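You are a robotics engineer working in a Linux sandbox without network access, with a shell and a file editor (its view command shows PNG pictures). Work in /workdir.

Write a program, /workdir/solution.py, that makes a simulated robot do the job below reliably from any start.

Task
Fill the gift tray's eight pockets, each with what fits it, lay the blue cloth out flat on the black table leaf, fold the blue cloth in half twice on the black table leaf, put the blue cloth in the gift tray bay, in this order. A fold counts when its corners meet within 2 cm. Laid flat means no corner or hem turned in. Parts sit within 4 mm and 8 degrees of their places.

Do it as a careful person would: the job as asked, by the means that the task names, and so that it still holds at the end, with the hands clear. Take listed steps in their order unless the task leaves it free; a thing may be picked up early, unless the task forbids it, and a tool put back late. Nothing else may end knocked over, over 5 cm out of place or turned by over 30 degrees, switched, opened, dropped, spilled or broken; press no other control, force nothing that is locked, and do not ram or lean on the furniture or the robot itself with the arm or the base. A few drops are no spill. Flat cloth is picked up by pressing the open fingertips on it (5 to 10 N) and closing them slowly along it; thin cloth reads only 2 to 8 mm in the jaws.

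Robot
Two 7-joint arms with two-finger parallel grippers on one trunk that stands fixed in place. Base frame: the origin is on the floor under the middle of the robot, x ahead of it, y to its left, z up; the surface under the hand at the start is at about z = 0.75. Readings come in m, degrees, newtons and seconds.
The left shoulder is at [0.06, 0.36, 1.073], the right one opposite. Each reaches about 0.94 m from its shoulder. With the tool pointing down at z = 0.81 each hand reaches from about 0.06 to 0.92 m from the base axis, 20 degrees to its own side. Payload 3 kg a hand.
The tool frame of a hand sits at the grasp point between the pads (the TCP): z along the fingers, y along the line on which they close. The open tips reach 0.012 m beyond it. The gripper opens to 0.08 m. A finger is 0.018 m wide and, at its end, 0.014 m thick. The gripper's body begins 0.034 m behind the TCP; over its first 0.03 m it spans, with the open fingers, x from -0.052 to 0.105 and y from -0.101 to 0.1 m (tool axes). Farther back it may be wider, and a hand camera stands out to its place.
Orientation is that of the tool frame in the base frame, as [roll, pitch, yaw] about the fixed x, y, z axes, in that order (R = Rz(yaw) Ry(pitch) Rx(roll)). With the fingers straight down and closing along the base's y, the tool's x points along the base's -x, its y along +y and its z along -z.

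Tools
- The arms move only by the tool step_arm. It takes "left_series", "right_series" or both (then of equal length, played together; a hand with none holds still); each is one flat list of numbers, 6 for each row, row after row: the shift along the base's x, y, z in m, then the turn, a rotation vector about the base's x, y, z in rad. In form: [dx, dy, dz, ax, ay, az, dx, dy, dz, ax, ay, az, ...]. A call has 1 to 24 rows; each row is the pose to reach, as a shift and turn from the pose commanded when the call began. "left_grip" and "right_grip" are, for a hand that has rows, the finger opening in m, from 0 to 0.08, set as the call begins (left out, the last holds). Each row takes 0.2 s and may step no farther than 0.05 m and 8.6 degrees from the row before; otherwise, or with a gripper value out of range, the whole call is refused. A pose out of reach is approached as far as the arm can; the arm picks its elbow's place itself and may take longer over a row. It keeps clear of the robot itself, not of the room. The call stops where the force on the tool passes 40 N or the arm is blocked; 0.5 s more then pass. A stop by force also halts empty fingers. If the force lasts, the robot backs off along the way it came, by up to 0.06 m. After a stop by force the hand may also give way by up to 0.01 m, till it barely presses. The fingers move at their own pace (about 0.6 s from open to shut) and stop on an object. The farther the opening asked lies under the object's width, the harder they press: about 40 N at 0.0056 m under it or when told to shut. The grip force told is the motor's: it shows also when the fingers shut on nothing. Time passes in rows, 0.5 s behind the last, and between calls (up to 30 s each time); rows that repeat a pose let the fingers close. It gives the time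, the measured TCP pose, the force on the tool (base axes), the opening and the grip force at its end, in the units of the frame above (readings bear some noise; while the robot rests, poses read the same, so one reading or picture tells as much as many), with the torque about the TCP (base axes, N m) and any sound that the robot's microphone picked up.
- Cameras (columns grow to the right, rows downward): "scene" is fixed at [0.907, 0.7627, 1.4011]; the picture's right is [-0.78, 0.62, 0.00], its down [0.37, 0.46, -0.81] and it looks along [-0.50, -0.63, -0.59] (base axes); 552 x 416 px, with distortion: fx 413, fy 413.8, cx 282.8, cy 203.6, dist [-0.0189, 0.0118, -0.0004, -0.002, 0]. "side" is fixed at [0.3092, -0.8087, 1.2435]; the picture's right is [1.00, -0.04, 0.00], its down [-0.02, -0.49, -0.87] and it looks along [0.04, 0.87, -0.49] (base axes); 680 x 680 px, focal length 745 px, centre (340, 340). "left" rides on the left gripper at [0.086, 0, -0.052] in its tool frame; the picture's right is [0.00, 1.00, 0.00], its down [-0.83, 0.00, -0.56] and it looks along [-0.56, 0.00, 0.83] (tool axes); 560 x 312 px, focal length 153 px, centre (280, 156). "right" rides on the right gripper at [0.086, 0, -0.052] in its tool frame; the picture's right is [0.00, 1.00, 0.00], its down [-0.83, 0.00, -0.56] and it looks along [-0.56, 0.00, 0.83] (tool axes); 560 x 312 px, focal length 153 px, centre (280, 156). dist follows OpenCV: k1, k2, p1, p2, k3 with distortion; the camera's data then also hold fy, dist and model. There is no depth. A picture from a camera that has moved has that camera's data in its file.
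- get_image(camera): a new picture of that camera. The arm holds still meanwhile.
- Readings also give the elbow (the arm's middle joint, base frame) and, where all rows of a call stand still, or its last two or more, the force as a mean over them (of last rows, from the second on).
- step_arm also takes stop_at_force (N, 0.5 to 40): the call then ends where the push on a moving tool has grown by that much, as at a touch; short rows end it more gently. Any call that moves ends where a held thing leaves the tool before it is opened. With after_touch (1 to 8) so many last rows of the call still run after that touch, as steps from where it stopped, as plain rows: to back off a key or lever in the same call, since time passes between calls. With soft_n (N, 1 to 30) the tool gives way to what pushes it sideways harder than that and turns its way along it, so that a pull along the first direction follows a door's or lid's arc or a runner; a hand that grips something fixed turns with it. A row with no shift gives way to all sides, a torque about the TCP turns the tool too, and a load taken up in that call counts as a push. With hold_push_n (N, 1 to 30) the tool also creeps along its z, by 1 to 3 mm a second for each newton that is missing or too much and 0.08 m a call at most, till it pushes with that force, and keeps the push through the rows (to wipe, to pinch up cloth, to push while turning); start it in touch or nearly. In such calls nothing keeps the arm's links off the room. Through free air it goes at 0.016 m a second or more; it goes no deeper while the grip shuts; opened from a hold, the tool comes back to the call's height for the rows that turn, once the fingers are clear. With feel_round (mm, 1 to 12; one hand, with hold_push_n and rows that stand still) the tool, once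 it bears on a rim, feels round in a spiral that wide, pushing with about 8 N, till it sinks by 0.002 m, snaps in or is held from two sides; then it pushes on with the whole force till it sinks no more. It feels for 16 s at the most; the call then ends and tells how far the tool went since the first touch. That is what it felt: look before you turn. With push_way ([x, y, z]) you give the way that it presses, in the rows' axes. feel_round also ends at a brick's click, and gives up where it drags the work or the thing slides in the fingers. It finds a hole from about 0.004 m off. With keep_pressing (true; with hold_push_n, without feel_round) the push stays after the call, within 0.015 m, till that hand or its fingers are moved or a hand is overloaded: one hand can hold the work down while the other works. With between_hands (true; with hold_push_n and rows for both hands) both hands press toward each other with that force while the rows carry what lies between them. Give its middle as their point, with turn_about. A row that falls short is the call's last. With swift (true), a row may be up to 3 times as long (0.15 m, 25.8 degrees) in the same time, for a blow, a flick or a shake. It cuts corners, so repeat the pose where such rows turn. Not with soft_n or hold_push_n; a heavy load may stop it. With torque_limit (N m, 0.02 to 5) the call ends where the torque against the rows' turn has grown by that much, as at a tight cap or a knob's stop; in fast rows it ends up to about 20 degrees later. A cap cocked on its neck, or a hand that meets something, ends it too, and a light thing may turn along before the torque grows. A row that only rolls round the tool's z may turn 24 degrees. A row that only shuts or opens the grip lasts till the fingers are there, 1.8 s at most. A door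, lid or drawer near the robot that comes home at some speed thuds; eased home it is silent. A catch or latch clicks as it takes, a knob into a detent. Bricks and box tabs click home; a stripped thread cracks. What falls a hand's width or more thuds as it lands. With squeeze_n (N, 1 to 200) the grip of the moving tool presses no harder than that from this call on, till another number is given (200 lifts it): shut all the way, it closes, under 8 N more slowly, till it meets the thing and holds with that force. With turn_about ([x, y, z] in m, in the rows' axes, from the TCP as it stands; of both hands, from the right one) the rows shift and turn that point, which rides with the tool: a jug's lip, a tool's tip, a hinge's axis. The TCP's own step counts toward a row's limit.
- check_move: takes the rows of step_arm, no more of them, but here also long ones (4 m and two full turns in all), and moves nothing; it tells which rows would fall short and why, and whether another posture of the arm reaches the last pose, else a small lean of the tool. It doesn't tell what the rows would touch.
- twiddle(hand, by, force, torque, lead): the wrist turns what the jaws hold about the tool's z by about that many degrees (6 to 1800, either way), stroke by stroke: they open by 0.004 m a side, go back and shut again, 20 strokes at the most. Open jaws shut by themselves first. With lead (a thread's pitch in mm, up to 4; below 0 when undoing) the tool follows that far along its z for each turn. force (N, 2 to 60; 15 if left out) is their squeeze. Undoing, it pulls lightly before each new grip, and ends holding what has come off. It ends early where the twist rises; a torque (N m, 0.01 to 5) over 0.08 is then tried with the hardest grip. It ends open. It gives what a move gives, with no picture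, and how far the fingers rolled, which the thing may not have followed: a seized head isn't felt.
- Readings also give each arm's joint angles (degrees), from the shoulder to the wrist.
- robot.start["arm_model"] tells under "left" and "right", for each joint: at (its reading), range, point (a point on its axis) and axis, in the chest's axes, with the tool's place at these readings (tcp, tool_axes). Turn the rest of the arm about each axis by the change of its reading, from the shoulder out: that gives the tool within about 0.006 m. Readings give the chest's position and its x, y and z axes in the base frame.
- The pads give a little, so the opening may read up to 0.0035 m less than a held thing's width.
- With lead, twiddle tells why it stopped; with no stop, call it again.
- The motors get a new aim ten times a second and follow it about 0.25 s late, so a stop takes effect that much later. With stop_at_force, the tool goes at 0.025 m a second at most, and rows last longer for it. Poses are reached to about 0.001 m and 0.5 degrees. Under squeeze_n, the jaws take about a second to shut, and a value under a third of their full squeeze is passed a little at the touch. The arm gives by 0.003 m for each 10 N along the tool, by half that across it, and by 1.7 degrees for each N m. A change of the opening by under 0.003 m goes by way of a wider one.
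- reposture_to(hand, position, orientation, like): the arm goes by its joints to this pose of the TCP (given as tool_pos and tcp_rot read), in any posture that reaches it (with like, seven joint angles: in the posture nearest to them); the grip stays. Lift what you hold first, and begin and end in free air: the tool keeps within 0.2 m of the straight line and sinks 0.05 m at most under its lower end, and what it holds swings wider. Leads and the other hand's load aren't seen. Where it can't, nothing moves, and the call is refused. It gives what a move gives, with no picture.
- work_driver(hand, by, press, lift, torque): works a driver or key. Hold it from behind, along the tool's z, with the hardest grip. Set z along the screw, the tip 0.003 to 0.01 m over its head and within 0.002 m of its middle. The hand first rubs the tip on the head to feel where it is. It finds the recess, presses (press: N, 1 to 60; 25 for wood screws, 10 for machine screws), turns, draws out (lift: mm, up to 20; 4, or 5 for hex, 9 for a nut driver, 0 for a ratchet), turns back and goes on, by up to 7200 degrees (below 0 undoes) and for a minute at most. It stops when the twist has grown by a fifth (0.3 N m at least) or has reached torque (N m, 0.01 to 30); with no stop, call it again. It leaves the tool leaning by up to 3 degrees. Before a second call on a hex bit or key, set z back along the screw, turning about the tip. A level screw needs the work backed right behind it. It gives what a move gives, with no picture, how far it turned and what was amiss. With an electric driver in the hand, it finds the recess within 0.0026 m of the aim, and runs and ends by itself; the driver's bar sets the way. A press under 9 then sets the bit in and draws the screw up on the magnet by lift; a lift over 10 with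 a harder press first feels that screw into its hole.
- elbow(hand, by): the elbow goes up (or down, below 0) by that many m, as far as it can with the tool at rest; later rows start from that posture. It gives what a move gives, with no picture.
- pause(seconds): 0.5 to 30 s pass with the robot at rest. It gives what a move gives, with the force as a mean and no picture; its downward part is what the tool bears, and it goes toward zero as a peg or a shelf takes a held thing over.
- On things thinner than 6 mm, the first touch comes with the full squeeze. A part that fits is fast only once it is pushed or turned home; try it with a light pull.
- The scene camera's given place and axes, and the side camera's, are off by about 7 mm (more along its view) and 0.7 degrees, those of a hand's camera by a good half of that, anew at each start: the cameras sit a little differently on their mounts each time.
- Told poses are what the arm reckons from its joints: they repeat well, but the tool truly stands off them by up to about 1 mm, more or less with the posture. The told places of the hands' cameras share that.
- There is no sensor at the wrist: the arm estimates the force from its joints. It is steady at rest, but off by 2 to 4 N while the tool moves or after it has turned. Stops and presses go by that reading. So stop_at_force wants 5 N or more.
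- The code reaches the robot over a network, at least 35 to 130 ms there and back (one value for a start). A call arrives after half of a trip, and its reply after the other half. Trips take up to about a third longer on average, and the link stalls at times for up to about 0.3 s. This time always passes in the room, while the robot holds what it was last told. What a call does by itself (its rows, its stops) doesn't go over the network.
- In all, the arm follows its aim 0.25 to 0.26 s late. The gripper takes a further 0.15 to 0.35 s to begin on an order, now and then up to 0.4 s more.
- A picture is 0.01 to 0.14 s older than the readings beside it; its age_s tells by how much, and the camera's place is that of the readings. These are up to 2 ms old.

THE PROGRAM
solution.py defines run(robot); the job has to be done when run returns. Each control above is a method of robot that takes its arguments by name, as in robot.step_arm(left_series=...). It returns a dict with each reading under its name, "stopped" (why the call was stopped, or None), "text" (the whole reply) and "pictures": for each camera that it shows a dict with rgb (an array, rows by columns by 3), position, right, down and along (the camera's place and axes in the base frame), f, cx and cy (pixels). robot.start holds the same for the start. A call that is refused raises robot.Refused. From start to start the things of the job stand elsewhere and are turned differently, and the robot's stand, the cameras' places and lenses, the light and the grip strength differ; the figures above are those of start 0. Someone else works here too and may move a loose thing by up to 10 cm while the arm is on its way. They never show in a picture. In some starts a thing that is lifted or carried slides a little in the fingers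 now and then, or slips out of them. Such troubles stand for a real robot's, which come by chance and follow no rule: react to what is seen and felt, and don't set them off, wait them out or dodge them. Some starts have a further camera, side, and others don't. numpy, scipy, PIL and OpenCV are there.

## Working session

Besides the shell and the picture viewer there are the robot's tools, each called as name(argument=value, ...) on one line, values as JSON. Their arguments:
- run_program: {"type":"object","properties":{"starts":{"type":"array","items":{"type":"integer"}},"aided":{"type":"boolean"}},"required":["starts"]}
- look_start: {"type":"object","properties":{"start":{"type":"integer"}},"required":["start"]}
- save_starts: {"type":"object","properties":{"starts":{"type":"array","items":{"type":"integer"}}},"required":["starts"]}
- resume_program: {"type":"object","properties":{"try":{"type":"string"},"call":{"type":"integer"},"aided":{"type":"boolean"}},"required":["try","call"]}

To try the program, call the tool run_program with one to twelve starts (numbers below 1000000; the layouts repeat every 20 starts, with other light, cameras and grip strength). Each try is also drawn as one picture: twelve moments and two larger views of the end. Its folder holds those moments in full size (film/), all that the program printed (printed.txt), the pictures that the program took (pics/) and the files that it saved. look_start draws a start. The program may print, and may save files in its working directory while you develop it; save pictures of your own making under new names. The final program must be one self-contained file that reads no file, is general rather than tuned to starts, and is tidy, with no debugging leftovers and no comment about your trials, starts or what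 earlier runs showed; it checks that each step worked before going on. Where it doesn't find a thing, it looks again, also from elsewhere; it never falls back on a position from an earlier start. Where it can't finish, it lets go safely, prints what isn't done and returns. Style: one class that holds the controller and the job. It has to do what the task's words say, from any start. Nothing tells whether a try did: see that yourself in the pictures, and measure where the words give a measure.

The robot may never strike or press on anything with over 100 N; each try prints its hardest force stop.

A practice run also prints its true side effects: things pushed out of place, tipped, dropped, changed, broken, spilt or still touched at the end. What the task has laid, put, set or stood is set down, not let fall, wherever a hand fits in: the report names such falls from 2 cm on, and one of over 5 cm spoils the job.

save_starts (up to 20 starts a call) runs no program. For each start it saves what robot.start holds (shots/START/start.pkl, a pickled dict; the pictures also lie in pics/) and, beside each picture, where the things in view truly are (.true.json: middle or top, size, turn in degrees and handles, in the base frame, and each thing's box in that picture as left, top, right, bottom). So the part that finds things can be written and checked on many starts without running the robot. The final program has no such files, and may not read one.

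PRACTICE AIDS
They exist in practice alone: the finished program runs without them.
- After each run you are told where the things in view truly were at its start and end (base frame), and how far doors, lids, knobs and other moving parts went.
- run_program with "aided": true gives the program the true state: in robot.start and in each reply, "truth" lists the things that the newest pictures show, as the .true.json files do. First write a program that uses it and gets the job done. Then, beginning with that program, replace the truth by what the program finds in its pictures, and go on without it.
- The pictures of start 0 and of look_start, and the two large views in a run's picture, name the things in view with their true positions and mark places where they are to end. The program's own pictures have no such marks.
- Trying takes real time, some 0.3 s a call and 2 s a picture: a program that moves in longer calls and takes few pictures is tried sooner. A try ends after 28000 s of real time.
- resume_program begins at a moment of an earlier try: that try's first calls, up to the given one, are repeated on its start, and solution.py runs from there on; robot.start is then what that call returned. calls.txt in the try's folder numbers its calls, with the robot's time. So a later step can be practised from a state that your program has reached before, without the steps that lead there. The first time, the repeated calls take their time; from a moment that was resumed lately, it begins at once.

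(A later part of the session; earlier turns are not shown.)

run_program(starts=[181,182,185,188,197,184,192,180,190,187,198,195], aided=true)

```text
start 181: the program ran to its end; ended at 1756 s after 859 calls; force stops 2, the hardest at 40 N; side effects: none; picture: runs/109_start181/film.png
truly, at the start (base frame, m): gift tray middle [0.601, -0.296, 0.758], turned -176.0 degrees; cleaner bottle middle [0.518, 0.28, 0.763], turned 78.0 degrees; mini driver middle [0.681, 0.234, 0.758], turned 26.0 degrees; lens brush middle [0.726, 0.116, 0.759], turned 73.0 degrees; gel pot middle [0.786, 0.15, 0.761], turned 84.0 degrees; pad pot middle [0.609, 0.414, 0.76], turned 111.0 degrees; screw vial middle [0.75, 0.051, 0.763], turned -114.0 degrees; hook box middle [0.592, 0.196, 0.759], turned 142.0 degrees; wax cube middle [0.597, 0.361, 0.761], turned 139.0 degrees; blue cloth middle [0.561, 0.006, 0.766], its own corners [[0.554, 0.106, 0.751], [0.539, 0.008, 0.751], [0.509, -0.045, 0.753], [0.6, 0.002, 0.75]], 26% lying open; black table leaf top [0.618, 0.0, 0.75], turned -90.0 degrees; gift tray bay top [0.604, -0.355, 0.753], turned -176.0 degrees; left temple arm middle [0.85, -0.159, 0.779], turned to -0.0 degrees (shut 85.0, open 0.0); corner tab middle [0.841, 0.119, 0.807], turned to 5.0 degrees (shut 0.0, open 90.0); box near end wall middle [0.846, 0.166, 0.806], turned to 3.0 degrees (shut 0.0, open 90.0); corner tab middle [0.841, 0.116, 0.804], turned to 0.0 degrees (shut 0.0, open 90.0)
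truly, at the end (base frame, m): gift tray middle [0.601, -0.294, 0.758], turned -176.0 degrees; cleaner bottle middle [0.631, -0.217, 0.767], turned -176.0 degrees; mini driver middle [0.639, -0.254, 0.762], turned -176.0 degrees; lens brush middle [0.547, -0.261, 0.763], turned -176.0 degrees; gel pot middle [0.533, -0.219, 0.765], turned -7.0 degrees; pad pot middle [0.569, -0.181, 0.764], turned 65.0 degrees; screw vial middle [0.523, -0.178, 0.767], turned -122.0 degrees; hook box middle [0.656, -0.173, 0.763], turned -176.0 degrees; wax cube middle [0.61, -0.178, 0.765], turned 94.0 degrees; blue cloth middle [0.602, -0.017, 0.758], its own corners [[0.563, -0.086, 0.755], [0.554, -0.076, 0.753], [0.525, -0.052, 0.751], [0.523, -0.037, 0.757]], 27% lying open; black table leaf top [0.618, 0.0, 0.75], turned -90.0 degrees; gift tray bay top [0.605, -0.353, 0.753], turned -176.0 degrees
truly, parts that move: left temple arm turns from 85 (shut) to 0 (open) degrees: -0 at the start, -0 to -0 on the way, -0 at the end; corner tab turns from 0 (shut) to 90 (open) degrees: 5 at the start, 0 to 5 on the way, 5 at the end; box near end wall turns from 0 (shut) to 90 (open) degrees: 3 at the start, 0 to 90 on the way, 0 at the end; corner tab turns from 0 (shut) to 90 (open) degrees: 0 at the start, 0 to 0 on the way, 0 at the end; lid ear turns from 0 (shut) to 90 (open) degrees: 90 at the start, 90 to 90 on the way, 90 at the end; lid ear turns from 0 (shut) to 90 (open) degrees: 0 at the start, 0 to 0 on the way, 0 at the end; corner tab turns from 0 (shut) to 90 (open) degrees: 0 at the start, 0 to 90 on the way, 0 at the end; right temple arm turns from 88 (shut) to 0 (open) degrees: 0 at the start, 0 to 0 on the way, 0 at the end
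Done: filling the pockets
Not done: laying the cloth flat, folding it and putting it in the bay; the last look at the pockets (time)
8 2283 858

start 182: the program ran to its end; ended at 1464 s after 786 calls; force stops 0; side effects: none; picture: runs/109_start182/film.png
truly, at the start (base frame, m): gift tray middle [0.501, -0.394, 0.758], turned -176.0 degrees; cleaner bottle middle [0.571, 0.392, 0.763], turned 175.0 degrees; mini driver middle [0.433, 0.393, 0.758], turned 110.0 degrees; lens brush middle [0.416, 0.202, 0.759], turned 98.0 degrees; gel pot middle [0.563, 0.184, 0.761], turned 15.0 degrees; pad pot middle [0.623, 0.299, 0.76], turned -106.0 degrees; screw vial middle [0.623, 0.068, 0.763], turned 162.0 degrees; hook box middle [0.526, 0.094, 0.759], turned 95.0 degrees; wax cube middle [0.553, 0.3, 0.761], turned 92.0 degrees; blue cloth middle [0.475, -0.06, 0.765], its own corners [[0.442, 0.041, 0.751], [0.433, -0.061, 0.752], [0.502, -0.201, 0.751], [0.554, -0.002, 0.751]], 36% lying open; black table leaf top [0.518, 0.0, 0.75], turned -90.0 degrees; gift tray bay top [0.504, -0.453, 0.753], turned -176.0 degrees; corner tab middle [0.741, 0.119, 0.807], turned to 5.0 degrees (shut 0.0, open 90.0); box near end wall middle [0.746, 0.166, 0.806], turned to 3.0 degrees (shut 0.0, open 90.0); box near end wall middle [0.745, 0.164, 0.803], turned to 0.0 degrees (shut 0.0, open 90.0); corner tab middle [0.741, 0.116, 0.804], turned to 0.0 degrees (shut 0.0, open 90.0)
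truly, at the end (base frame, m): gift tray middle [0.499, -0.398, 0.758], turned -174.0 degrees; cleaner bottle middle [0.527, -0.32, 0.767], turned -174.0 degrees; mini driver middle [0.537, -0.358, 0.762], turned -175.0 degrees; lens brush middle [0.444, -0.367, 0.763], turned -174.0 degrees; gel pot middle [0.429, -0.327, 0.765], turned -84.0 degrees; pad pot middle [0.462, -0.286, 0.764], turned 71.0 degrees; screw vial middle [0.419, -0.286, 0.767], turned 141.0 degrees; hook box middle [0.551, -0.277, 0.763], turned -174.0 degrees; wax cube middle [0.505, -0.281, 0.765], turned 96.0 degrees; blue cloth middle [0.506, -0.461, 0.758], its own corners [[0.559, -0.398, 0.755], [0.569, -0.41, 0.757], [0.572, -0.409, 0.759], [0.564, -0.414, 0.767]], 26% lying open; black table leaf top [0.518, 0.0, 0.75], turned -90.0 degrees; gift tray bay top [0.505, -0.457, 0.753], turned -174.0 degrees; left temple arm middle [0.75, -0.159, 0.779], turned to -0.0 degrees (shut 85.0, open 0.0); clear plastic bag middle [0.811, -0.387, 0.753], its own corners [[0.705, -0.352, 0.755], [0.714, -0.443, 0.751], [0.923, -0.422, 0.751], [0.914, -0.331, 0.755]], 100% lying open; clear plastic bag middle [0.813, -0.415, 0.758], its own corners [[0.703, -0.391, 0.759], [0.723, -0.481, 0.762], [0.927, -0.438, 0.753], [0.909, -0.348, 0.759]], 100% lying open; clear plastic bag middle [0.815, -0.414, 0.755], its own corners [[0.704, -0.408, 0.754], [0.738, -0.492, 0.764], [0.932, -0.418, 0.753], [0.9, -0.333, 0.759]], 100% lying open
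truly, parts that move: corner tab turns from 0 (shut) to 90 (open) degrees: 5 at the start, 0 to 5 on the way, 5 at the end; box near end wall turns from 0 (shut) to 90 (open) degrees: 3 at the start, 3 to 3 on the way, 3 at the end; box near end wall turns from 0 (shut) to 90 (open) degrees: 0 at the start, 0 to 0 on the way, 0 at the end; corner tab turns from 0 (shut) to 90 (open) degrees: 0 at the start, 0 to 0 on the way, 0 at the end; lid ear turns from 0 (shut) to 90 (open) degrees: 90 at the start, 90 to 90 on the way, 90 at the end; lid ear turns from 0 (shut) to 90 (open) degrees: 0 at the start, 0 to 0 on the way, 0 at the end; lid ear turns from 0 (shut) to 90 (open) degrees: 0 at the start, 0 to 0 on the way, 0 at the end; corner tab turns from 0 (shut) to 90 (open) degrees: 0 at the start, 0 to 90 on the way, 5 at the end
Done: filling the pockets
Done: laying the cloth flat, folding it and putting it in the bay
Done: the last look at the pockets
8 1761 786

start 185: the program ran to its end; ended at 1145 s after 679 calls; force stops 0; side effects: none; picture: runs/109_start185/film.png
truly, at the start (base frame, m): gift tray middle [0.426, -0.285, 0.758], turned 166.0 degrees; cleaner bottle middle [0.419, 0.17, 0.763], turned -120.0 degrees; mini driver middle [0.55, 0.384, 0.758], turned 95.0 degrees; lens brush middle [0.613, 0.249, 0.759], turned 14.0 degrees; gel pot middle [0.432, 0.323, 0.761], turned 164.0 degrees; pad pot middle [0.348, 0.289, 0.76], turned 175.0 degrees; screw vial middle [0.607, 0.09, 0.763], turned -82.0 degrees; hook box middle [0.513, 0.243, 0.759], turned 151.0 degrees; wax cube middle [0.566, 0.029, 0.761], turned 156.0 degrees; blue cloth middle [0.46, 0.022, 0.764], its own corners [[0.436, 0.116, 0.751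], [0.443, 0.012, 0.75], [0.505, -0.105, 0.751], [0.529, 0.103, 0.751]], 39% lying open; black table leaf top [0.468, 0.05, 0.75], turned -90.0 degrees; gift tray bay top [0.411, -0.342, 0.753], turned 166.0 degrees; box near end wall middle [0.696, 0.216, 0.806], turned to 3.0 degrees (shut 0.0, open 90.0); corner tab middle [0.691, 0.169, 0.807], turned to 5.0 degrees (shut 0.0, open 90.0); box near end wall middle [0.695, 0.214, 0.803], turned to 0.0 degrees (shut 0.0, open 90.0); corner tab middle [0.691, 0.166, 0.804], turned to 0.0 degrees (shut 0.0, open 90.0)
truly, at the end (base frame, m): gift tray middle [0.424, -0.284, 0.758], turned 167.0 degrees; cleaner bottle middle [0.477, -0.219, 0.767], turned 167.0 degrees; mini driver middle [0.473, -0.257, 0.762], turned 167.0 degrees; lens brush middle [0.383, -0.236, 0.763], turned 167.0 degrees; gel pot middle [0.382, -0.191, 0.765], turned 33.0 degrees; pad pot middle [0.427, -0.167, 0.764], turned -34.0 degrees; screw vial middle [0.463, 0.0, 0.763], turned 76.0 degrees; hook box middle [0.512, -0.185, 0.763], turned 167.0 degrees; wax cube middle [0.468, -0.174, 0.765], turned -13.0 degrees; blue cloth middle [0.41, -0.342, 0.758], its own corners [[0.486, -0.309, 0.756], [0.483, -0.31, 0.759], [0.481, -0.298, 0.757], [0.484, -0.308, 0.755]], 26% lying open; black table leaf top [0.468, 0.05, 0.75], turned -90.0 degrees; gift tray bay top [0.411, -0.341, 0.753], turned 167.0 degrees; left temple arm middle [0.7, -0.109, 0.779], turned to -0.0 degrees (shut 85.0, open 0.0); corner tab middle [0.691, 0.166, 0.804], turned to 0.0 degrees (shut 0.0, open 90.0); corner tab middle [0.691, 0.169, 0.807], turned to 5.0 degrees (shut 0.0, open 90.0); box near end wall middle [0.695, 0.214, 0.803], turned to 0.0 degrees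 (shut 0.0, open 90.0)
truly, parts that move: box near end wall turns from 0 (shut) to 90 (open) degrees: 3 at the start, 3 to 3 on the way, 3 at the end; corner tab turns from 0 (shut) to 90 (open) degrees: 5 at the start, 0 to 5 on the way, 5 at the end; box near end wall turns from 0 (shut) to 90 (open) degrees: 0 at the start, 0 to 0 on the way, 0 at the end; corner tab turns from 0 (shut) to 90 (open) degrees: 0 at the start, 0 to 0 on the way, 0 at the end; corner tab turns from 0 (shut) to 90 (open) degrees: 0 at the start, 0 to 90 on the way, 0 at the end; lid ear turns from 0 (shut) to 90 (open) degrees: 0 at the start, 0 to 90 on the way, 90 at the end; left temple arm turns from 85 (shut) to 0 (open) degrees: -0 at the start, -0 to -0 on the way, -0 at the end; right temple arm turns from 88 (shut) to 0 (open) degrees: 0 at the start, 0 to 0 on the way, 0 at the end
Done: filling the pockets
Done: laying the cloth flat, folding it and putting it in the bay
Done: the last look at the pockets
EXC
7 1532 679

start 188: the program ran to its end; ended at 1564 s after 758 calls; force stops 0; side effects: none; picture: runs/109_start188/film.png
truly, at the start (base frame, m): gift tray middle [0.495, -0.509, 0.758], turned -173.0 degrees; cleaner bottle middle [0.447, 0.441, 0.763], turned 103.0 degrees; mini driver middle [0.594, 0.075, 0.758], turned -168.0 degrees; lens brush middle [0.667, 0.197, 0.759], turned -154.0 degrees; gel pot middle [0.559, 0.206, 0.761], turned -43.0 degrees; pad pot middle [0.474, 0.174, 0.76], turned 143.0 degrees; screw vial middle [0.588, 0.267, 0.763], turned -54.0 degrees; hook box middle [0.482, 0.097, 0.759], turned -51.0 degrees; wax cube middle [0.616, 0.015, 0.761], turned 106.0 degrees; blue cloth middle [0.494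, -0.054, 0.766], its own corners [[0.422, 0.04, 0.77], [0.461, -0.063, 0.752], [0.477, -0.172, 0.751], [0.587, 0.004, 0.751]], 37% lying open; black table leaf top [0.518, -0.05, 0.75], turned -90.0 degrees; gift tray bay top [0.503, -0.568, 0.753], turned -173.0 degrees; corner tab middle [0.754, 0.162, 0.805], turned to 0.0 degrees (shut 0.0, open 90.0); lid ear middle [0.762, 0.207, 0.804], turned to 0.0 degrees (shut 0.0, open 90.0); lid ear middle [0.761, 0.204, 0.802], turned to 0.0 degrees (shut 0.0, open 90.0); box near end wall middle [0.746, 0.116, 0.806], turned to 3.0 degrees (shut 0.0, open 90.0)
truly, at the end (base frame, m): gift tray middle [0.496, -0.502, 0.758], turned -172.0 degrees; cleaner bottle middle [0.522, -0.424, 0.767], turned -172.0 degrees; mini driver middle [0.532, -0.459, 0.762], turned -172.0 degrees; lens brush middle [0.44, -0.472, 0.763], turned -172.0 degrees; gel pot middle [0.424, -0.431, 0.765], turned 147.0 degrees; pad pot middle [0.455, -0.391, 0.764], turned 141.0 degrees; screw vial middle [0.411, -0.391, 0.767], turned 126.0 degrees; hook box middle [0.543, -0.378, 0.763], turned -173.0 degrees; wax cube middle [0.497, -0.384, 0.765], turned 98.0 degrees; blue cloth middle [0.472, -0.045, 0.76], its own corners [[0.524, -0.039, 0.762], [0.438, 0.04, 0.751], [0.464, 0.019, 0.751], [0.41, 0.016, 0.758]], 27% lying open; black table leaf top [0.518, -0.05, 0.75], turned -90.0 degrees; gift tray bay top [0.504, -0.561, 0.753], turned -172.0 degrees; torn plastic bag middle [0.665, 0.484, 0.752], its own corners [[0.621, 0.383, 0.752], [0.713, 0.383, 0.751], [0.713, 0.593, 0.753], [0.621, 0.593, 0.753]], 100% lying open
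truly, parts that move: corner tab turns from 0 (shut) to 90 (open) degrees: 0 at the start, 0 to 90 on the way, 90 at the end; lid ear turns from 0 (shut) to 90 (open) degrees: 0 at the start, 0 to 0 on the way, 0 at the end; lid ear turns from 0 (shut) to 90 (open) degrees: 0 at the start, 0 to 0 on the way, 0 at the end; box near end wall turns from 0 (shut) to 90 (open) degrees: 3 at the start, 0 to 90 on the way, 0 at the end; lid ear turns from 0 (shut) to 90 (open) degrees: 90 at the start, 90 to 90 on the way, 90 at the end; tuck flap turns from 0 (shut) to 105 (open) degrees: 90 at the start, 90 to 90 on the way, 90 at the end; left temple arm turns from 85 (shut) to 0 (open) degrees: -0 at the start, -0 to -0 on the way, -0 at the end; right temple arm turns from 88 (shut) to 0 (open) degrees: 0 at the start, 0 to 0 on the way, 0 at the end
Done: filling the pockets
Not done: laying the cloth flat, folding it and putting it in the bay; the last look at the pockets (time)
8 2184 758

start 197: the program ran to its end; ended at 1667 s after 855 calls; force stops 1, the hardest at 40 N; side effects: none; picture: runs/109_start197/film.png
truly, at the start (base frame, m): gift tray middle [0.315, -0.347, 0.758], turned -2.0 degrees; cleaner bottle middle [0.384, 0.43, 0.763], turned -15.0 degrees; mini driver middle [0.413, 0.093, 0.758], turned -10.0 degrees; lens brush middle [0.331, 0.247, 0.759], turned -148.0 degrees; gel pot middle [0.296, 0.145, 0.761], turned 88.0 degrees; pad pot middle [0.376, 0.339, 0.76], turned 3.0 degrees; screw vial middle [0.505, 0.357, 0.763], turned -138.0 degrees; hook box middle [0.488, 0.153, 0.759], turned -53.0 degrees; wax cube middle [0.428, 0.215, 0.761], turned -14.0 degrees; blue cloth middle [0.299, -0.014,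 0.766], its own corners [[0.261, 0.079, 0.751], [0.285, -0.024, 0.75], [0.318, -0.125, 0.751], [0.365, 0.06, 0.752]], 35% lying open; black table leaf top [0.368, 0.0, 0.75], turned -90.0 degrees; gift tray bay top [0.317, -0.288, 0.753], turned -2.0 degrees; box near end wall middle [0.596, 0.166, 0.806], turned to 3.0 degrees (shut 0.0, open 90.0); corner tab middle [0.604, 0.212, 0.805], turned to 0.0 degrees (shut 0.0, open 90.0); box near end wall middle [0.595, 0.164, 0.803], turned to 0.0 degrees (shut 0.0, open 90.0); corner tab middle [0.591, 0.119, 0.807], turned to 5.0 degrees (shut 0.0, open 90.0)
truly, at the end (base frame, m): gift tray middle [0.314, -0.343, 0.758], turned -3.0 degrees; cleaner bottle middle [0.274, -0.417, 0.767], turned -3.0 degrees; mini driver middle [0.269, -0.379, 0.762], turned 177.0 degrees; lens brush middle [0.363, -0.384, 0.763], turned -3.0 degrees; gel pot middle [0.371, -0.424, 0.765], turned 164.0 degrees; pad pot middle [0.332, -0.458, 0.764], turned 114.0 degrees; screw vial middle [0.375, -0.467, 0.767], turned -156.0 degrees; hook box middle [0.244, -0.455, 0.763], turned 176.0 degrees; wax cube middle [0.29, -0.458, 0.765], turned -3.0 degrees; blue cloth middle [0.395, -0.049, 0.756], its own corners [[0.325, -0.092, 0.764], [0.343, -0.105, 0.761], [0.347, -0.114, 0.764], [0.359, -0.117, 0.751]], 26% lying open; black table leaf top [0.368, 0.0, 0.75], turned -90.0 degrees; gift tray bay top [0.317, -0.284, 0.753], turned -3.0 degrees; torn plastic bag middle [0.516, 0.534, 0.752], its own corners [[0.471, 0.433, 0.752], [0.563, 0.433, 0.751], [0.563, 0.643, 0.753], [0.471, 0.643, 0.753]], 100% lying open; lid ear middle [0.596, 0.416, 0.814], turned to 90.0 degrees (shut 0.0, open 90.0); corner tab middle [0.593,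 0.417, 0.769], turned to 90.0 degrees (shut 0.0, open 90.0); box near end wall middle [0.591, 0.403, 0.766], turned to 90.0 degrees (shut 0.0, open 90.0)
truly, parts that move: box near end wall turns from 0 (shut) to 90 (open) degrees: 3 at the start, 3 to 3 on the way, 3 at the end; corner tab turns from 0 (shut) to 90 (open) degrees: 0 at the start, 0 to 5 on the way, 5 at the end; box near end wall turns from 0 (shut) to 90 (open) degrees: 0 at the start, 0 to 0 on the way, 0 at the end; tuck flap turns from 0 (shut) to 105 (open) degrees: 90 at the start, 90 to 90 on the way, 90 at the end; lid ear turns from 0 (shut) to 90 (open) degrees: 0 at the start, 0 to 0 on the way, 0 at the end; lid ear turns from 0 (shut) to 90 (open) degrees: 0 at the start, 0 to 0 on the way, 0 at the end; lid ear turns from 0 (shut) to 90 (open) degrees: 90 at the start, 90 to 90 on the way, 90 at the end; left temple arm turns from 85 (shut) to 0 (open) degrees: -0 at the start, -0 to -0 on the way, -0 at the end
Done: filling the pockets
Not done: laying the cloth flat, folding it and putting it in the bay; the last look at the pockets (time)
8 2341 855

start 184: the program ran to its end; ended at 1229 s after 645 calls; force stops 0; side effects: none; picture: runs/109_start184/film.png
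truly, at the start (base frame, m): gift tray middle [0.431, -0.321, 0.758], turned 2.0 degrees; cleaner bottle middle [0.399, 0.472, 0.763], turned 42.0 degrees; mini driver middle [0.379, 0.371, 0.758], turned -107.0 degrees; lens brush middle [0.381, 0.275, 0.759], turned -5.0 degrees; gel pot middle [0.418, 0.161, 0.761], turned -15.0 degrees; pad pot middle [0.572, 0.244, 0.76], turned 84.0 degrees; screw vial middle [0.562, 0.06, 0.763], turned -175.0 degrees; hook box middle [0.64, 0.258, 0.759], turned 75.0 degrees; wax cube middle [0.519, 0.473, 0.761], turned -125.0 degrees; blue cloth middle [0.447, 0.013, 0.765], its own corners [[0.418, 0.115, 0.751], [0.424, -0.003, 0.752], [0.398, -0.062, 0.752], [0.484, 0.005, 0.751]], 30% lying open; black table leaf top [0.468, 0.05, 0.75], turned -90.0 degrees; gift tray bay top [0.428, -0.262, 0.753], turned 2.0 degrees; box near end wall middle [0.696, 0.216, 0.806], turned to 3.0 degrees (shut 0.0, open 90.0); corner tab middle [0.704, 0.262, 0.805], turned to 0.0 degrees (shut 0.0, open 90.0); box near end wall middle [0.695, 0.214, 0.803], turned to 0.0 degrees (shut 0.0, open 90.0); lid ear middle [0.712, 0.306, 0.804], turned to 0.0 degrees (shut 0.0, open 90.0)
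truly, at the end (base frame, m): gift tray middle [0.43, -0.323, 0.758], turned 2.0 degrees; cleaner bottle middle [0.397, -0.399, 0.767], turned 2.0 degrees; mini driver middle [0.389, -0.362, 0.762], turned 2.0 degrees; lens brush middle [0.482, -0.358, 0.763], turned 2.0 degrees; gel pot middle [0.496, -0.4, 0.765], turned 47.0 degrees; pad pot middle [0.458, -0.438, 0.764], turned 62.0 degrees; screw vial middle [0.503, -0.442, 0.767], turned 172.0 degrees; hook box middle [0.37, -0.441, 0.763], turned 2.0 degrees; wax cube middle [0.416, -0.44, 0.765], turned -178.0 degrees; blue cloth middle [0.431, -0.265, 0.759], its own corners [[0.385, -0.198, 0.767], [0.379, -0.213, 0.768], [0.373, -0.208, 0.756], [0.381, -0.199, 0.758]], 26% lying open; black table leaf top [0.468, 0.05, 0.75], turned -90.0 degrees; gift tray bay top [0.428, -0.264, 0.753], turned 2.0 degrees; clear plastic bag middle [0.763, -0.365, 0.758], its own corners [[0.653, -0.341, 0.759], [0.673, -0.431, 0.762], [0.877, -0.388, 0.753], [0.859, -0.298, 0.759]], 100% lying open; clear plastic bag middle [0.765, -0.364, 0.755], its own corners [[0.654, -0.358, 0.754], [0.688, -0.442, 0.764], [0.882, -0.368, 0.753], [0.85, -0.283, 0.759]], 100% lying open; clear plastic bag middle [0.761, -0.337, 0.753], its own corners [[0.655, -0.302, 0.755], [0.664, -0.393, 0.751], [0.873, -0.372, 0.751], [0.864, -0.281, 0.755]], 100% lying open; black mailer pile middle [0.76, -0.495, 0.758], turned -97.0 degrees
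truly, parts that move: box near end wall turns from 0 (shut) to 90 (open) degrees: 3 at the start, 3 to 3 on the way, 3 at the end; corner tab turns from 0 (shut) to 90 (open) degrees: 0 at the start, 0 to 90 on the way, 90 at the end; box near end wall turns from 0 (shut) to 90 (open) degrees: 0 at the start, 0 to 0 on the way, 0 at the end; lid ear turns from 0 (shut) to 90 (open) degrees: 0 at the start, 0 to 90 on the way, 90 at the end; left temple arm turns from 85 (shut) to 0 (open) degrees: -0 at the start, -0 to -0 on the way, -0 at the end; corner tab turns from 0 (shut) to 90 (open) degrees: 5 at the start, 0 to 5 on the way, 5 at the end; corner tab turns from 0 (shut) to 90 (open) degrees: 0 at the start, 0 to 0 on the way, 0 at the end; box near end wall turns from 0 (shut) to 90 (open) degrees: 90 at the start, 0 to 90 on the way, 0 at the end
Done: filling the pockets
Done: laying the cloth flat, folding it and putting it in the bay
Done: the last look at the pockets
8 1859 645

start 192: the program ran to its end; ended at 1487 s after 828 calls; force stops 0; side effects: none; picture: runs/109_start192/film.png
truly, at the start (base frame, m): gift tray middle [0.501, -0.36, 0.758], turned 4.0 degrees; cleaner bottle middle [0.574, 0.398, 0.763], turned -68.0 degrees; mini driver middle [0.422, 0.249, 0.758], turned 171.0 degrees; lens brush middle [0.559, 0.121, 0.759], turned 51.0 degrees; gel pot middle [0.525, 0.209, 0.761], turned -134.0 degrees; pad pot middle [0.589, 0.215, 0.76], turned 103.0 degrees; screw vial middle [0.674, 0.18, 0.763], turned -15.0 degrees; hook box middle [0.663, 0.254, 0.759], turned 111.0 degrees; wax cube middle [0.402, 0.418, 0.761], turned 31.0 degrees; blue cloth middle [0.502, -0.055, 0.764], its own corners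 [[0.474, 0.041, 0.751], [0.483, -0.073, 0.752], [0.484, -0.156, 0.751], [0.592, 0.008, 0.751]], 34% lying open; black table leaf top [0.518, 0.0, 0.75], turned -90.0 degrees; gift tray bay top [0.497, -0.301, 0.753], turned 4.0 degrees; lid ear middle [0.762, 0.256, 0.804], turned to 0.0 degrees (shut 0.0, open 90.0); corner tab middle [0.754, 0.212, 0.805], turned to 0.0 degrees (shut 0.0, open 90.0); lid ear middle [0.761, 0.254, 0.802], turned to 0.0 degrees (shut 0.0, open 90.0); box near end wall middle [0.746, 0.166, 0.806], turned to 3.0 degrees (shut 0.0, open 90.0)
truly, at the end (base frame, m): gift tray middle [0.5, -0.358, 0.758], turned 4.0 degrees; cleaner bottle middle [0.47, -0.435, 0.767], turned 4.0 degrees; mini driver middle [0.462, -0.397, 0.762], turned 4.0 degrees; lens brush middle [0.553, -0.391, 0.763], turned 4.0 degrees; gel pot middle [0.568, -0.434, 0.765], turned -55.0 degrees; pad pot middle [0.531, -0.47, 0.764], turned 96.0 degrees; screw vial middle [0.433, -0.077, 0.763], turned -59.0 degrees; hook box middle [0.444, -0.478, 0.763], turned 4.0 degrees; wax cube middle [0.49, -0.474, 0.765], turned 4.0 degrees; blue cloth middle [0.494, -0.304, 0.759], its own corners [[0.437, -0.247, 0.761], [0.434, -0.26, 0.763], [0.438, -0.253, 0.778], [0.435, -0.245, 0.765]], 25% lying open; black table leaf top [0.518, 0.0, 0.75], turned -90.0 degrees; gift tray bay top [0.496, -0.299, 0.753], turned 4.0 degrees; left temple arm middle [0.75, -0.159, 0.779], turned to -0.0 degrees (shut 85.0, open 0.0); corner tab middle [0.741, 0.116, 0.804], turned to 0.0 degrees (shut 0.0, open 90.0); corner tab middle [0.741, 0.119, 0.807], turned to 5.0 degrees (shut 0.0, open 90.0); box near end wall middle [0.745, 0.164, 0.803], turned to 0.0 degrees (shut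 0.0, open 90.0)
truly, parts that move: lid ear turns from 0 (shut) to 90 (open) degrees: 0 at the start, 0 to 0 on the way, 0 at the end; corner tab turns from 0 (shut) to 90 (open) degrees: 0 at the start, 0 to 90 on the way, 90 at the end; lid ear turns from 0 (shut) to 90 (open) degrees: 0 at the start, 0 to 0 on the way, 0 at the end; box near end wall turns from 0 (shut) to 90 (open) degrees: 3 at the start, 0 to 90 on the way, 0 at the end; lid ear turns from 0 (shut) to 90 (open) degrees: 90 at the start, 90 to 90 on the way, 90 at the end; left temple arm turns from 85 (shut) to 0 (open) degrees: -0 at the start, -0 to -0 on the way, -0 at the end; corner tab turns from 0 (shut) to 90 (open) degrees: 5 at the start, 0 to 5 on the way, 5 at the end; box near end wall turns from 0 (shut) to 90 (open) degrees: 3 at the start, 3 to 3 on the way, 3 at the end
Done: filling the pockets
Done: laying the cloth flat, folding it and putting it in the bay
Done: the last look at the pockets
EXC
7 2150 828

start 180: the program ran to its end; ended at 1992 s after 929 calls; force stops 1, the hardest at 40 N; side effects: none; picture: runs/109_start180/film.png
truly, at the start (base frame, m): gift tray middle [0.382, -0.228, 0.758], turned -7.0 degrees; cleaner bottle middle [0.398, 0.32, 0.763], turned -135.0 degrees; mini driver middle [0.54, 0.131, 0.758], turned -135.0 degrees; lens brush middle [0.529, 0.256, 0.759], turned -170.0 degrees; gel pot middle [0.429, 0.208, 0.761], turned -27.0 degrees; pad pot middle [0.492, 0.573, 0.76], turned -49.0 degrees; screw vial middle [0.584, 0.356, 0.763], turned 23.0 degrees; hook box middle [0.517, 0.337, 0.759], turned -8.0 degrees; wax cube middle [0.374, 0.414, 0.761], turned -104.0 degrees; blue cloth middle [0.392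, 0.049, 0.765], its own corners [[0.362, 0.155, 0.751], [0.368, 0.041, 0.75], [0.42, -0.065, 0.751], [0.458, 0.119, 0.751]], 35% lying open; black table leaf top [0.418, 0.1, 0.75], turned -90.0 degrees; gift tray bay top [0.389, -0.17, 0.753], turned -7.0 degrees; corner tab middle [0.654, 0.312, 0.805], turned to 0.0 degrees (shut 0.0, open 90.0); corner tab middle [0.653, 0.31, 0.803], turned to 0.0 degrees (shut 0.0, open 90.0); lid ear middle [0.662, 0.356, 0.804], turned to 0.0 degrees (shut 0.0, open 90.0); lid ear middle [0.661, 0.354, 0.802], turned to 0.0 degrees (shut 0.0, open 90.0)
truly, at the end (base frame, m): gift tray middle [0.381, -0.229, 0.758], turned -7.0 degrees; cleaner bottle middle [0.336, -0.298, 0.767], turned -7.0 degrees; mini driver middle [0.336, -0.261, 0.762], turned -7.0 degrees; lens brush middle [0.428, -0.271, 0.763], turned -6.0 degrees; gel pot middle [0.435, -0.315, 0.765], turned 42.0 degrees; pad pot middle [0.392, -0.345, 0.764], turned -77.0 degrees; screw vial middle [0.434, -0.356, 0.767], turned -4.0 degrees; hook box middle [0.304, -0.337, 0.763], turned -7.0 degrees; wax cube middle [0.35, -0.342, 0.765], turned -97.0 degrees; blue cloth middle [0.386, -0.176, 0.76], its own corners [[0.328, -0.115, 0.755], [0.342, -0.107, 0.759], [0.34, -0.106, 0.764], [0.335, -0.129, 0.769]], 25% lying open; black table leaf top [0.418, 0.1, 0.75], turned -90.0 degrees; gift tray bay top [0.388, -0.17, 0.753], turned -7.0 degrees; torn plastic bag middle [0.566, 0.634, 0.752], its own corners [[0.521, 0.533, 0.752], [0.613, 0.533, 0.751], [0.613, 0.743, 0.753], [0.521, 0.743, 0.753]], 100% lying open; corner tab middle [0.643, 0.517, 0.769], turned to 90.0 degrees (shut 0.0, open 90.0); box near end wall middle [0.641, 0.503, 0.766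], turned to 90.0 degrees (shut 0.0, open 90.0); corner tab middle [0.643, 0.489, 0.769], turned to 90.0 degrees (shut 0.0, open 90.0)
truly, parts that move: corner tab turns from 0 (shut) to 90 (open) degrees: 0 at the start, 0 to 5 on the way, 5 at the end; corner tab turns from 0 (shut) to 90 (open) degrees: 0 at the start, 0 to 0 on the way, 0 at the end; lid ear turns from 0 (shut) to 90 (open) degrees: 0 at the start, 0 to 0 on the way, 0 at the end; lid ear turns from 0 (shut) to 90 (open) degrees: 0 at the start, 0 to 0 on the way, 0 at the end; box near end wall turns from 0 (shut) to 90 (open) degrees: 3 at the start, 3 to 3 on the way, 3 at the end; box near end wall turns from 0 (shut) to 90 (open) degrees: 0 at the start, 0 to 0 on the way, 0 at the end; left temple arm turns from 85 (shut) to 0 (open) degrees: -0 at the start, -0 to -0 on the way, -0 at the end; corner tab turns from 0 (shut) to 90 (open) degrees: 0 at the start, 0 to 90 on the way, 90 at the end
Done: filling the pockets
Done: laying the cloth flat, folding it and putting it in the bay
Done: the last look at the pockets
8 2749 929

start 190: the program ran to its end; ended at 1402 s after 693 calls; force stops 0; side effects: none; picture: runs/109_start190/film.png
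truly, at the start (base frame, m): gift tray middle [0.44, -0.284, 0.758], turned 9.0 degrees; cleaner bottle middle [0.417, 0.253, 0.763], turned -158.0 degrees; mini driver middle [0.348, 0.411, 0.758], turned -64.0 degrees; lens brush middle [0.447, 0.433, 0.759], turned 54.0 degrees; gel pot middle [0.493, 0.331, 0.761], turned 132.0 degrees; pad pot middle [0.577, 0.063, 0.76], turned -173.0 degrees; screw vial middle [0.602, 0.132, 0.763], turned -86.0 degrees; hook box middle [0.477, 0.166, 0.759], turned 38.0 degrees; wax cube middle [0.529, 0.4, 0.761], turned -179.0 degrees; blue cloth middle [0.435, 0.018, 0.768], its own corners [[0.42, 0.122, 0.751], [0.406, 0.011, 0.752], [0.385, -0.054, 0.761], [0.49, 0.028, 0.751]], 28% lying open; black table leaf top [0.468, 0.05, 0.75], turned -90.0 degrees; gift tray bay top [0.431, -0.225, 0.753], turned 9.0 degrees; corner tab middle [0.704, 0.262, 0.805], turned to 0.0 degrees (shut 0.0, open 90.0); box near end wall middle [0.696, 0.216, 0.806], turned to 3.0 degrees (shut 0.0, open 90.0); corner tab middle [0.703, 0.26, 0.803], turned to 0.0 degrees (shut 0.0, open 90.0); box near end wall middle [0.695, 0.214, 0.803], turned to 0.0 degrees (shut 0.0, open 90.0)
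truly, at the end (base frame, m): gift tray middle [0.44, -0.284, 0.758], turned 9.0 degrees; cleaner bottle middle [0.415, -0.364, 0.767], turned 9.0 degrees; mini driver middle [0.404, -0.327, 0.762], turned 9.0 degrees; lens brush middle [0.496, -0.314, 0.763], turned 9.0 degrees; gel pot middle [0.512, -0.353, 0.765], turned -135.0 degrees; pad pot middle [0.48, -0.395, 0.764], turned -180.0 degrees; screw vial middle [0.525, -0.394, 0.767], turned -92.0 degrees; hook box middle [0.394, -0.408, 0.763], turned 9.0 degrees; wax cube middle [0.439, -0.402, 0.765], turned -172.0 degrees; blue cloth middle [0.427, -0.234, 0.759], its own corners [[0.37, -0.187, 0.772], [0.352, -0.202, 0.755], [0.355, -0.188, 0.755], [0.37, -0.185, 0.763]], 25% lying open; black table leaf top [0.468, 0.05, 0.75], turned -90.0 degrees; gift tray bay top [0.431, -0.226, 0.753], turned 9.0 degrees; torn plastic bag middle [0.616, 0.584, 0.752], its own corners [[0.571, 0.483, 0.752], [0.663, 0.483, 0.751], [0.663, 0.693, 0.753], [0.571, 0.693, 0.753]], 100% lying open; corner tab middle [0.693, 0.467, 0.769], turned to 90.0 degrees (shut 0.0, open 90.0); box near end wall middle [0.691, 0.453, 0.766], turned to 90.0 degrees (shut 0.0, open 90.0); corner tab middle [0.693, 0.439, 0.769], turned to 90.0 degrees (shut 0.0, open 90.0)
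truly, parts that move: corner tab turns from 0 (shut) to 90 (open) degrees: 0 at the start, 0 to 5 on the way, 5 at the end; box near end wall turns from 0 (shut) to 90 (open) degrees: 3 at the start, 3 to 3 on the way, 3 at the end; corner tab turns from 0 (shut) to 90 (open) degrees: 0 at the start, 0 to 0 on the way, 0 at the end; box near end wall turns from 0 (shut) to 90 (open) degrees: 0 at the start, 0 to 0 on the way, 0 at the end; lid ear turns from 0 (shut) to 90 (open) degrees: 0 at the start, 0 to 0 on the way, 0 at the end; lid ear turns from 0 (shut) to 90 (open) degrees: 0 at the start, 0 to 0 on the way, 0 at the end; left temple arm turns from 85 (shut) to 0 (open) degrees: -0 at the start, -0 to -0 on the way, -0 at the end; lid ear turns from 0 (shut) to 90 (open) degrees: 90 at the start, 0 to 90 on the way, 90 at the end
Done: filling the pockets
Done: laying the cloth flat, folding it and putting it in the bay
Done: the last look at the pockets
8 2004 693

start 187: the program ran to its end; ended at 1298 s after 629 calls; force stops 2, the hardest at 40 N; side effects: none; picture: runs/109_start187/film.png
truly, at the start (base frame, m): gift tray middle [0.396, -0.46, 0.758], turned 0.0 degrees; cleaner bottle middle [0.279, 0.31, 0.763], turned -82.0 degrees; mini driver middle [0.49, 0.146, 0.758], turned -140.0 degrees; lens brush middle [0.364, 0.406, 0.759], turned 168.0 degrees; gel pot middle [0.357, 0.099, 0.761], turned 161.0 degrees; pad pot middle [0.53, 0.032, 0.76], turned 158.0 degrees; screw vial middle [0.484, 0.35, 0.763], turned -56.0 degrees; hook box middle [0.388, 0.319, 0.759], turned 113.0 degrees; wax cube middle [0.525, -0.125, 0.761], turned 102.0 degrees; blue cloth middle [0.386, -0.037, 0.766], its own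 corners [[0.347, 0.053, 0.751], [0.342, -0.053, 0.752], [0.362, -0.149, 0.751], [0.442, 0.002, 0.751]], 33% lying open; black table leaf top [0.418, -0.05, 0.75], turned -90.0 degrees; gift tray bay top [0.396, -0.401, 0.753], turned 0.0 degrees; corner tab middle [0.641, 0.069, 0.807], turned to 5.0 degrees (shut 0.0, open 90.0); box near end wall middle [0.646, 0.116, 0.806], turned to 3.0 degrees (shut 0.0, open 90.0); box near end wall middle [0.645, 0.114, 0.803], turned to 0.0 degrees (shut 0.0, open 90.0); corner tab middle [0.654, 0.162, 0.805], turned to 0.0 degrees (shut 0.0, open 90.0)
truly, at the end (base frame, m): gift tray middle [0.394, -0.463, 0.758], turned 0.0 degrees; cleaner bottle middle [0.358, -0.537, 0.767], turned 0.0 degrees; mini driver middle [0.351, -0.5, 0.762], turned 0.0 degrees; lens brush middle [0.445, -0.499, 0.763], turned 0.0 degrees; gel pot middle [0.456, -0.543, 0.765], turned -160.0 degrees; pad pot middle [0.418, -0.578, 0.764], turned 144.0 degrees; screw vial middle [0.462, -0.583, 0.767], turned -70.0 degrees; hook box middle [0.33, -0.58, 0.763], turned 0.0 degrees; wax cube middle [0.376, -0.579, 0.765], turned 91.0 degrees; blue cloth middle [0.395, -0.403, 0.759], its own corners [[0.333, -0.347, 0.756], [0.349, -0.333, 0.755], [0.354, -0.334, 0.761], [0.343, -0.347, 0.761]], 26% lying open; black table leaf top [0.418, -0.05, 0.75], turned -90.0 degrees; gift tray bay top [0.393, -0.404, 0.753], turned 0.0 degrees; black mailer pile middle [0.71, -0.595, 0.758], turned -97.0 degrees; clear plastic bag middle [0.713, -0.465, 0.758], its own corners [[0.603, -0.441, 0.759], [0.623, -0.53, 0.762], [0.827, -0.488, 0.753], [0.809, -0.398, 0.759]], 100% lying open; black mailer bag middle [0.706, -0.653, 0.767], its own corners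 [[0.56, -0.562, 0.767], [0.543, -0.706, 0.767], [0.86, -0.744, 0.767], [0.878, -0.6, 0.768]], 100% lying open; clear plastic bag middle [0.715, -0.463, 0.755], its own corners [[0.604, -0.458, 0.754], [0.638, -0.542, 0.764], [0.832, -0.468, 0.753], [0.8, -0.382, 0.759]], 100% lying open
truly, parts that move: corner tab turns from 0 (shut) to 90 (open) degrees: 5 at the start, 0 to 5 on the way, 5 at the end; box near end wall turns from 0 (shut) to 90 (open) degrees: 3 at the start, 3 to 3 on the way, 3 at the end; box near end wall turns from 0 (shut) to 90 (open) degrees: 0 at the start, 0 to 0 on the way, 0 at the end; lid ear turns from 0 (shut) to 90 (open) degrees: 90 at the start, 90 to 90 on the way, 90 at the end; tuck flap turns from 0 (shut) to 105 (open) degrees: 90 at the start, 90 to 90 on the way, 90 at the end; lid ear turns from 0 (shut) to 90 (open) degrees: 0 at the start, 0 to 0 on the way, 0 at the end; lid ear turns from 0 (shut) to 90 (open) degrees: 0 at the start, 0 to 0 on the way, 0 at the end; lid ear turns from 0 (shut) to 90 (open) degrees: 90 at the start, 90 to 90 on the way, 90 at the end
Done: filling the pockets
Done: laying the cloth flat, folding it and putting it in the bay
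Done: the last look at the pockets
8 1764 629

start 198: the program ran to its end; ended at 1055 s after 651 calls; force stops 0; side effects: none; picture: runs/109_start198/film.png
truly, at the start (base frame, m): gift tray middle [0.461, -0.395, 0.758], turned -1.0 degrees; cleaner bottle middle [0.604, 0.119, 0.763], turned 105.0 degrees; mini driver middle [0.453, 0.074, 0.758], turned -94.0 degrees; lens brush middle [0.59, -0.117, 0.759], turned -136.0 degrees; gel pot middle [0.512, 0.105, 0.761], turned 21.0 degrees; pad pot middle [0.501, 0.252, 0.76], turned 93.0 degrees; screw vial middle [0.616, 0.008, 0.763], turned 76.0 degrees; hook box middle [0.365, 0.088, 0.759], turned 63.0 degrees; wax cube middle [0.33, 0.015, 0.761], turned -26.0 degrees; blue cloth middle [0.475, -0.079, 0.764], its own corners [[0.467, 0.008, 0.751], [0.463, -0.083, 0.751], [0.486, -0.202, 0.751], [0.54, -0.004, 0.751]], 35% lying open; black table leaf top [0.468, -0.05, 0.75], turned -90.0 degrees; gift tray bay top [0.462, -0.336, 0.753], turned -1.0 degrees; corner tab middle [0.691, 0.069, 0.807], turned to 5.0 degrees (shut 0.0, open 90.0); corner tab middle [0.691, 0.066, 0.804], turned to 0.0 degrees (shut 0.0, open 90.0); box near end wall middle [0.696, 0.116, 0.806], turned to 3.0 degrees (shut 0.0, open 90.0); box near end wall middle [0.695, 0.114, 0.803], turned to 0.0 degrees (shut 0.0, open 90.0)
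truly, at the end (base frame, m): gift tray middle [0.46, -0.398, 0.758], turned -2.0 degrees; cleaner bottle middle [0.422, -0.472, 0.767], turned -2.0 degrees; mini driver middle [0.416, -0.434, 0.762], turned -2.0 degrees; lens brush middle [0.509, -0.437, 0.763], turned -1.0 degrees; gel pot middle [0.519, -0.48, 0.765], turned 98.0 degrees; pad pot middle [0.481, -0.514, 0.764], turned 76.0 degrees; screw vial middle [0.471, 0.0, 0.763], turned 76.0 degrees; hook box middle [0.392, -0.512, 0.763], turned -2.0 degrees; wax cube middle [0.439, -0.514, 0.765], turned -92.0 degrees; blue cloth middle [0.461, -0.35, 0.761], its own corners [[0.399, -0.286, 0.755], [0.416, -0.29, 0.761], [0.399, -0.3, 0.755], [0.407, -0.287, 0.755]], 24% lying open; black table leaf top [0.468, -0.05, 0.75], turned -90.0 degrees; gift tray bay top [0.461, -0.339, 0.753], turned -2.0 degrees; corner tab middle [0.691, 0.066, 0.804], turned to 0.0 degrees (shut 0.0, open 90.0); corner tab middle [0.691, 0.069, 0.807], turned to 5.0 degrees (shut 0.0, open 90.0); box near end wall middle [0.695, 0.114, 0.803], turned to 0.0 degrees (shut 0.0, open 90.0); box near end wall middle [0.696, 0.116, 0.806], turned to 3.0 degrees (shut 0.0, open 90.0)
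truly, parts that move: corner tab turns from 0 (shut) to 90 (open) degrees: 5 at the start, 0 to 5 on the way, 5 at the end; corner tab turns from 0 (shut) to 90 (open) degrees: 0 at the start, 0 to 0 on the way, 0 at the end; box near end wall turns from 0 (shut) to 90 (open) degrees: 3 at the start, 3 to 3 on the way, 3 at the end; box near end wall turns from 0 (shut) to 90 (open) degrees: 0 at the start, 0 to 0 on the way, 0 at the end; lid ear turns from 0 (shut) to 90 (open) degrees: 90 at the start, 90 to 90 on the way, 90 at the end; tuck flap turns from 0 (shut) to 105 (open) degrees: 90 at the start, 90 to 90 on the way, 90 at the end; lid ear turns from 0 (shut) to 90 (open) degrees: 0 at the start, 0 to 0 on the way, 0 at the end; corner tab turns from 0 (shut) to 90 (open) degrees: 0 at the start, 0 to 90 on the way, 90 at the end
Done: filling the pockets
Done: laying the cloth flat, folding it and putting it in the bay
Done: the last look at the pockets
EXC
7 1421 651

start 195: the program ran to its end; ended at 880 s after 466 calls; force stops 0; side effects: none; picture: runs/109_start195/film.png
truly, at the start (base frame, m): gift tray middle [0.399, -0.26, 0.758], turned -2.0 degrees; cleaner bottle middle [0.548, 0.208, 0.763], turned -32.0 degrees; mini driver middle [0.416, 0.184, 0.758], turned -17.0 degrees; lens brush middle [0.305, 0.283, 0.759], turned 74.0 degrees; gel pot middle [0.328, 0.188, 0.761], turned 36.0 degrees; pad pot middle [0.466, 0.352, 0.76], turned 148.0 degrees; screw vial middle [0.58, 0.435, 0.763], turned 131.0 degrees; hook box middle [0.481, 0.285, 0.759], turned 105.0 degrees; wax cube middle [0.377, 0.295, 0.761], turned 34.0 degrees; blue cloth middle [0.386, 0.024, 0.764], its own corners [[0.36, 0.111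, 0.751], [0.37, 0.008, 0.751], [0.388, -0.085, 0.751], [0.465, 0.112, 0.751]], 38% lying open; black table leaf top [0.418, 0.05, 0.75], turned -90.0 degrees; gift tray bay top [0.401, -0.201, 0.753], turned -2.0 degrees; box near end wall middle [0.646, 0.216, 0.806], turned to 3.0 degrees (shut 0.0, open 90.0); box near end wall middle [0.645, 0.214, 0.803], turned to 0.0 degrees (shut 0.0, open 90.0); corner tab middle [0.654, 0.262, 0.805], turned to 0.0 degrees (shut 0.0, open 90.0); corner tab middle [0.641, 0.169, 0.807], turned to 5.0 degrees (shut 0.0, open 90.0)
truly, at the end (base frame, m): gift tray middle [0.397, -0.261, 0.758], turned -2.0 degrees; cleaner bottle middle [0.358, -0.334, 0.767], turned -2.0 degrees; mini driver middle [0.355, -0.295, 0.762], turned -2.0 degrees; lens brush middle [0.447, -0.299, 0.763], turned -2.0 degrees; gel pot middle [0.455, -0.341, 0.765], turned 98.0 degrees; pad pot middle [0.417, -0.375, 0.764], turned 129.0 degrees; screw vial middle [0.461, -0.383, 0.767], turned 112.0 degrees; hook box middle [0.329, -0.375, 0.763], turned -3.0 degrees; wax cube middle [0.375, -0.375, 0.765], turned -1.0 degrees; blue cloth middle [0.401, -0.205, 0.76], its own corners [[0.348, -0.142, 0.756], [0.354, -0.148, 0.759], [0.339, -0.145, 0.755], [0.345, -0.143, 0.756]], 25% lying open; black table leaf top [0.418, 0.05, 0.75], turned -90.0 degrees; gift tray bay top [0.399, -0.202, 0.753], turned -2.0 degrees; clear plastic bag middle [0.711, -0.337, 0.753], its own corners [[0.605, -0.302, 0.755], [0.614, -0.393, 0.751], [0.823, -0.372, 0.751], [0.814, -0.28, 0.755]], 100% lying open; clear plastic bag middle [0.713, -0.365, 0.758], its own corners [[0.603, -0.341, 0.759], [0.623, -0.431, 0.762], [0.827, -0.388, 0.753], [0.809,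 -0.298, 0.759]], 100% lying open; clear plastic bag middle [0.715, -0.364, 0.755], its own corners [[0.604, -0.358, 0.754], [0.638, -0.442, 0.764], [0.832, -0.368, 0.753], [0.8, -0.283, 0.759]], 100% lying open; left temple arm middle [0.65, -0.109, 0.779], turned to -0.0 degrees (shut 85.0, open 0.0)
truly, parts that move: box near end wall turns from 0 (shut) to 90 (open) degrees: 3 at the start, 3 to 3 on the way, 3 at the end; box near end wall turns from 0 (shut) to 90 (open) degrees: 0 at the start, 0 to 0 on the way, 0 at the end; corner tab turns from 0 (shut) to 90 (open) degrees: 0 at the start, 0 to 5 on the way, 5 at the end; corner tab turns from 0 (shut) to 90 (open) degrees: 0 at the start, 0 to 90 on the way, 90 at the end; lid ear turns from 0 (shut) to 90 (open) degrees: 0 at the start, 0 to 90 on the way, 90 at the end; box near end wall turns from 0 (shut) to 90 (open) degrees: 3 at the start, 0 to 90 on the way, 3 at the end; left temple arm turns from 85 (shut) to 0 (open) degrees: -0 at the start, -0 to -0 on the way, -0 at the end; corner tab turns from 0 (shut) to 90 (open) degrees: 0 at the start, 0 to 0 on the way, 0 at the end
Done: filling the pockets
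Done: laying the cloth flat, folding it and putting it in the bay
Done: the last look at the pockets
8 1186 466
```

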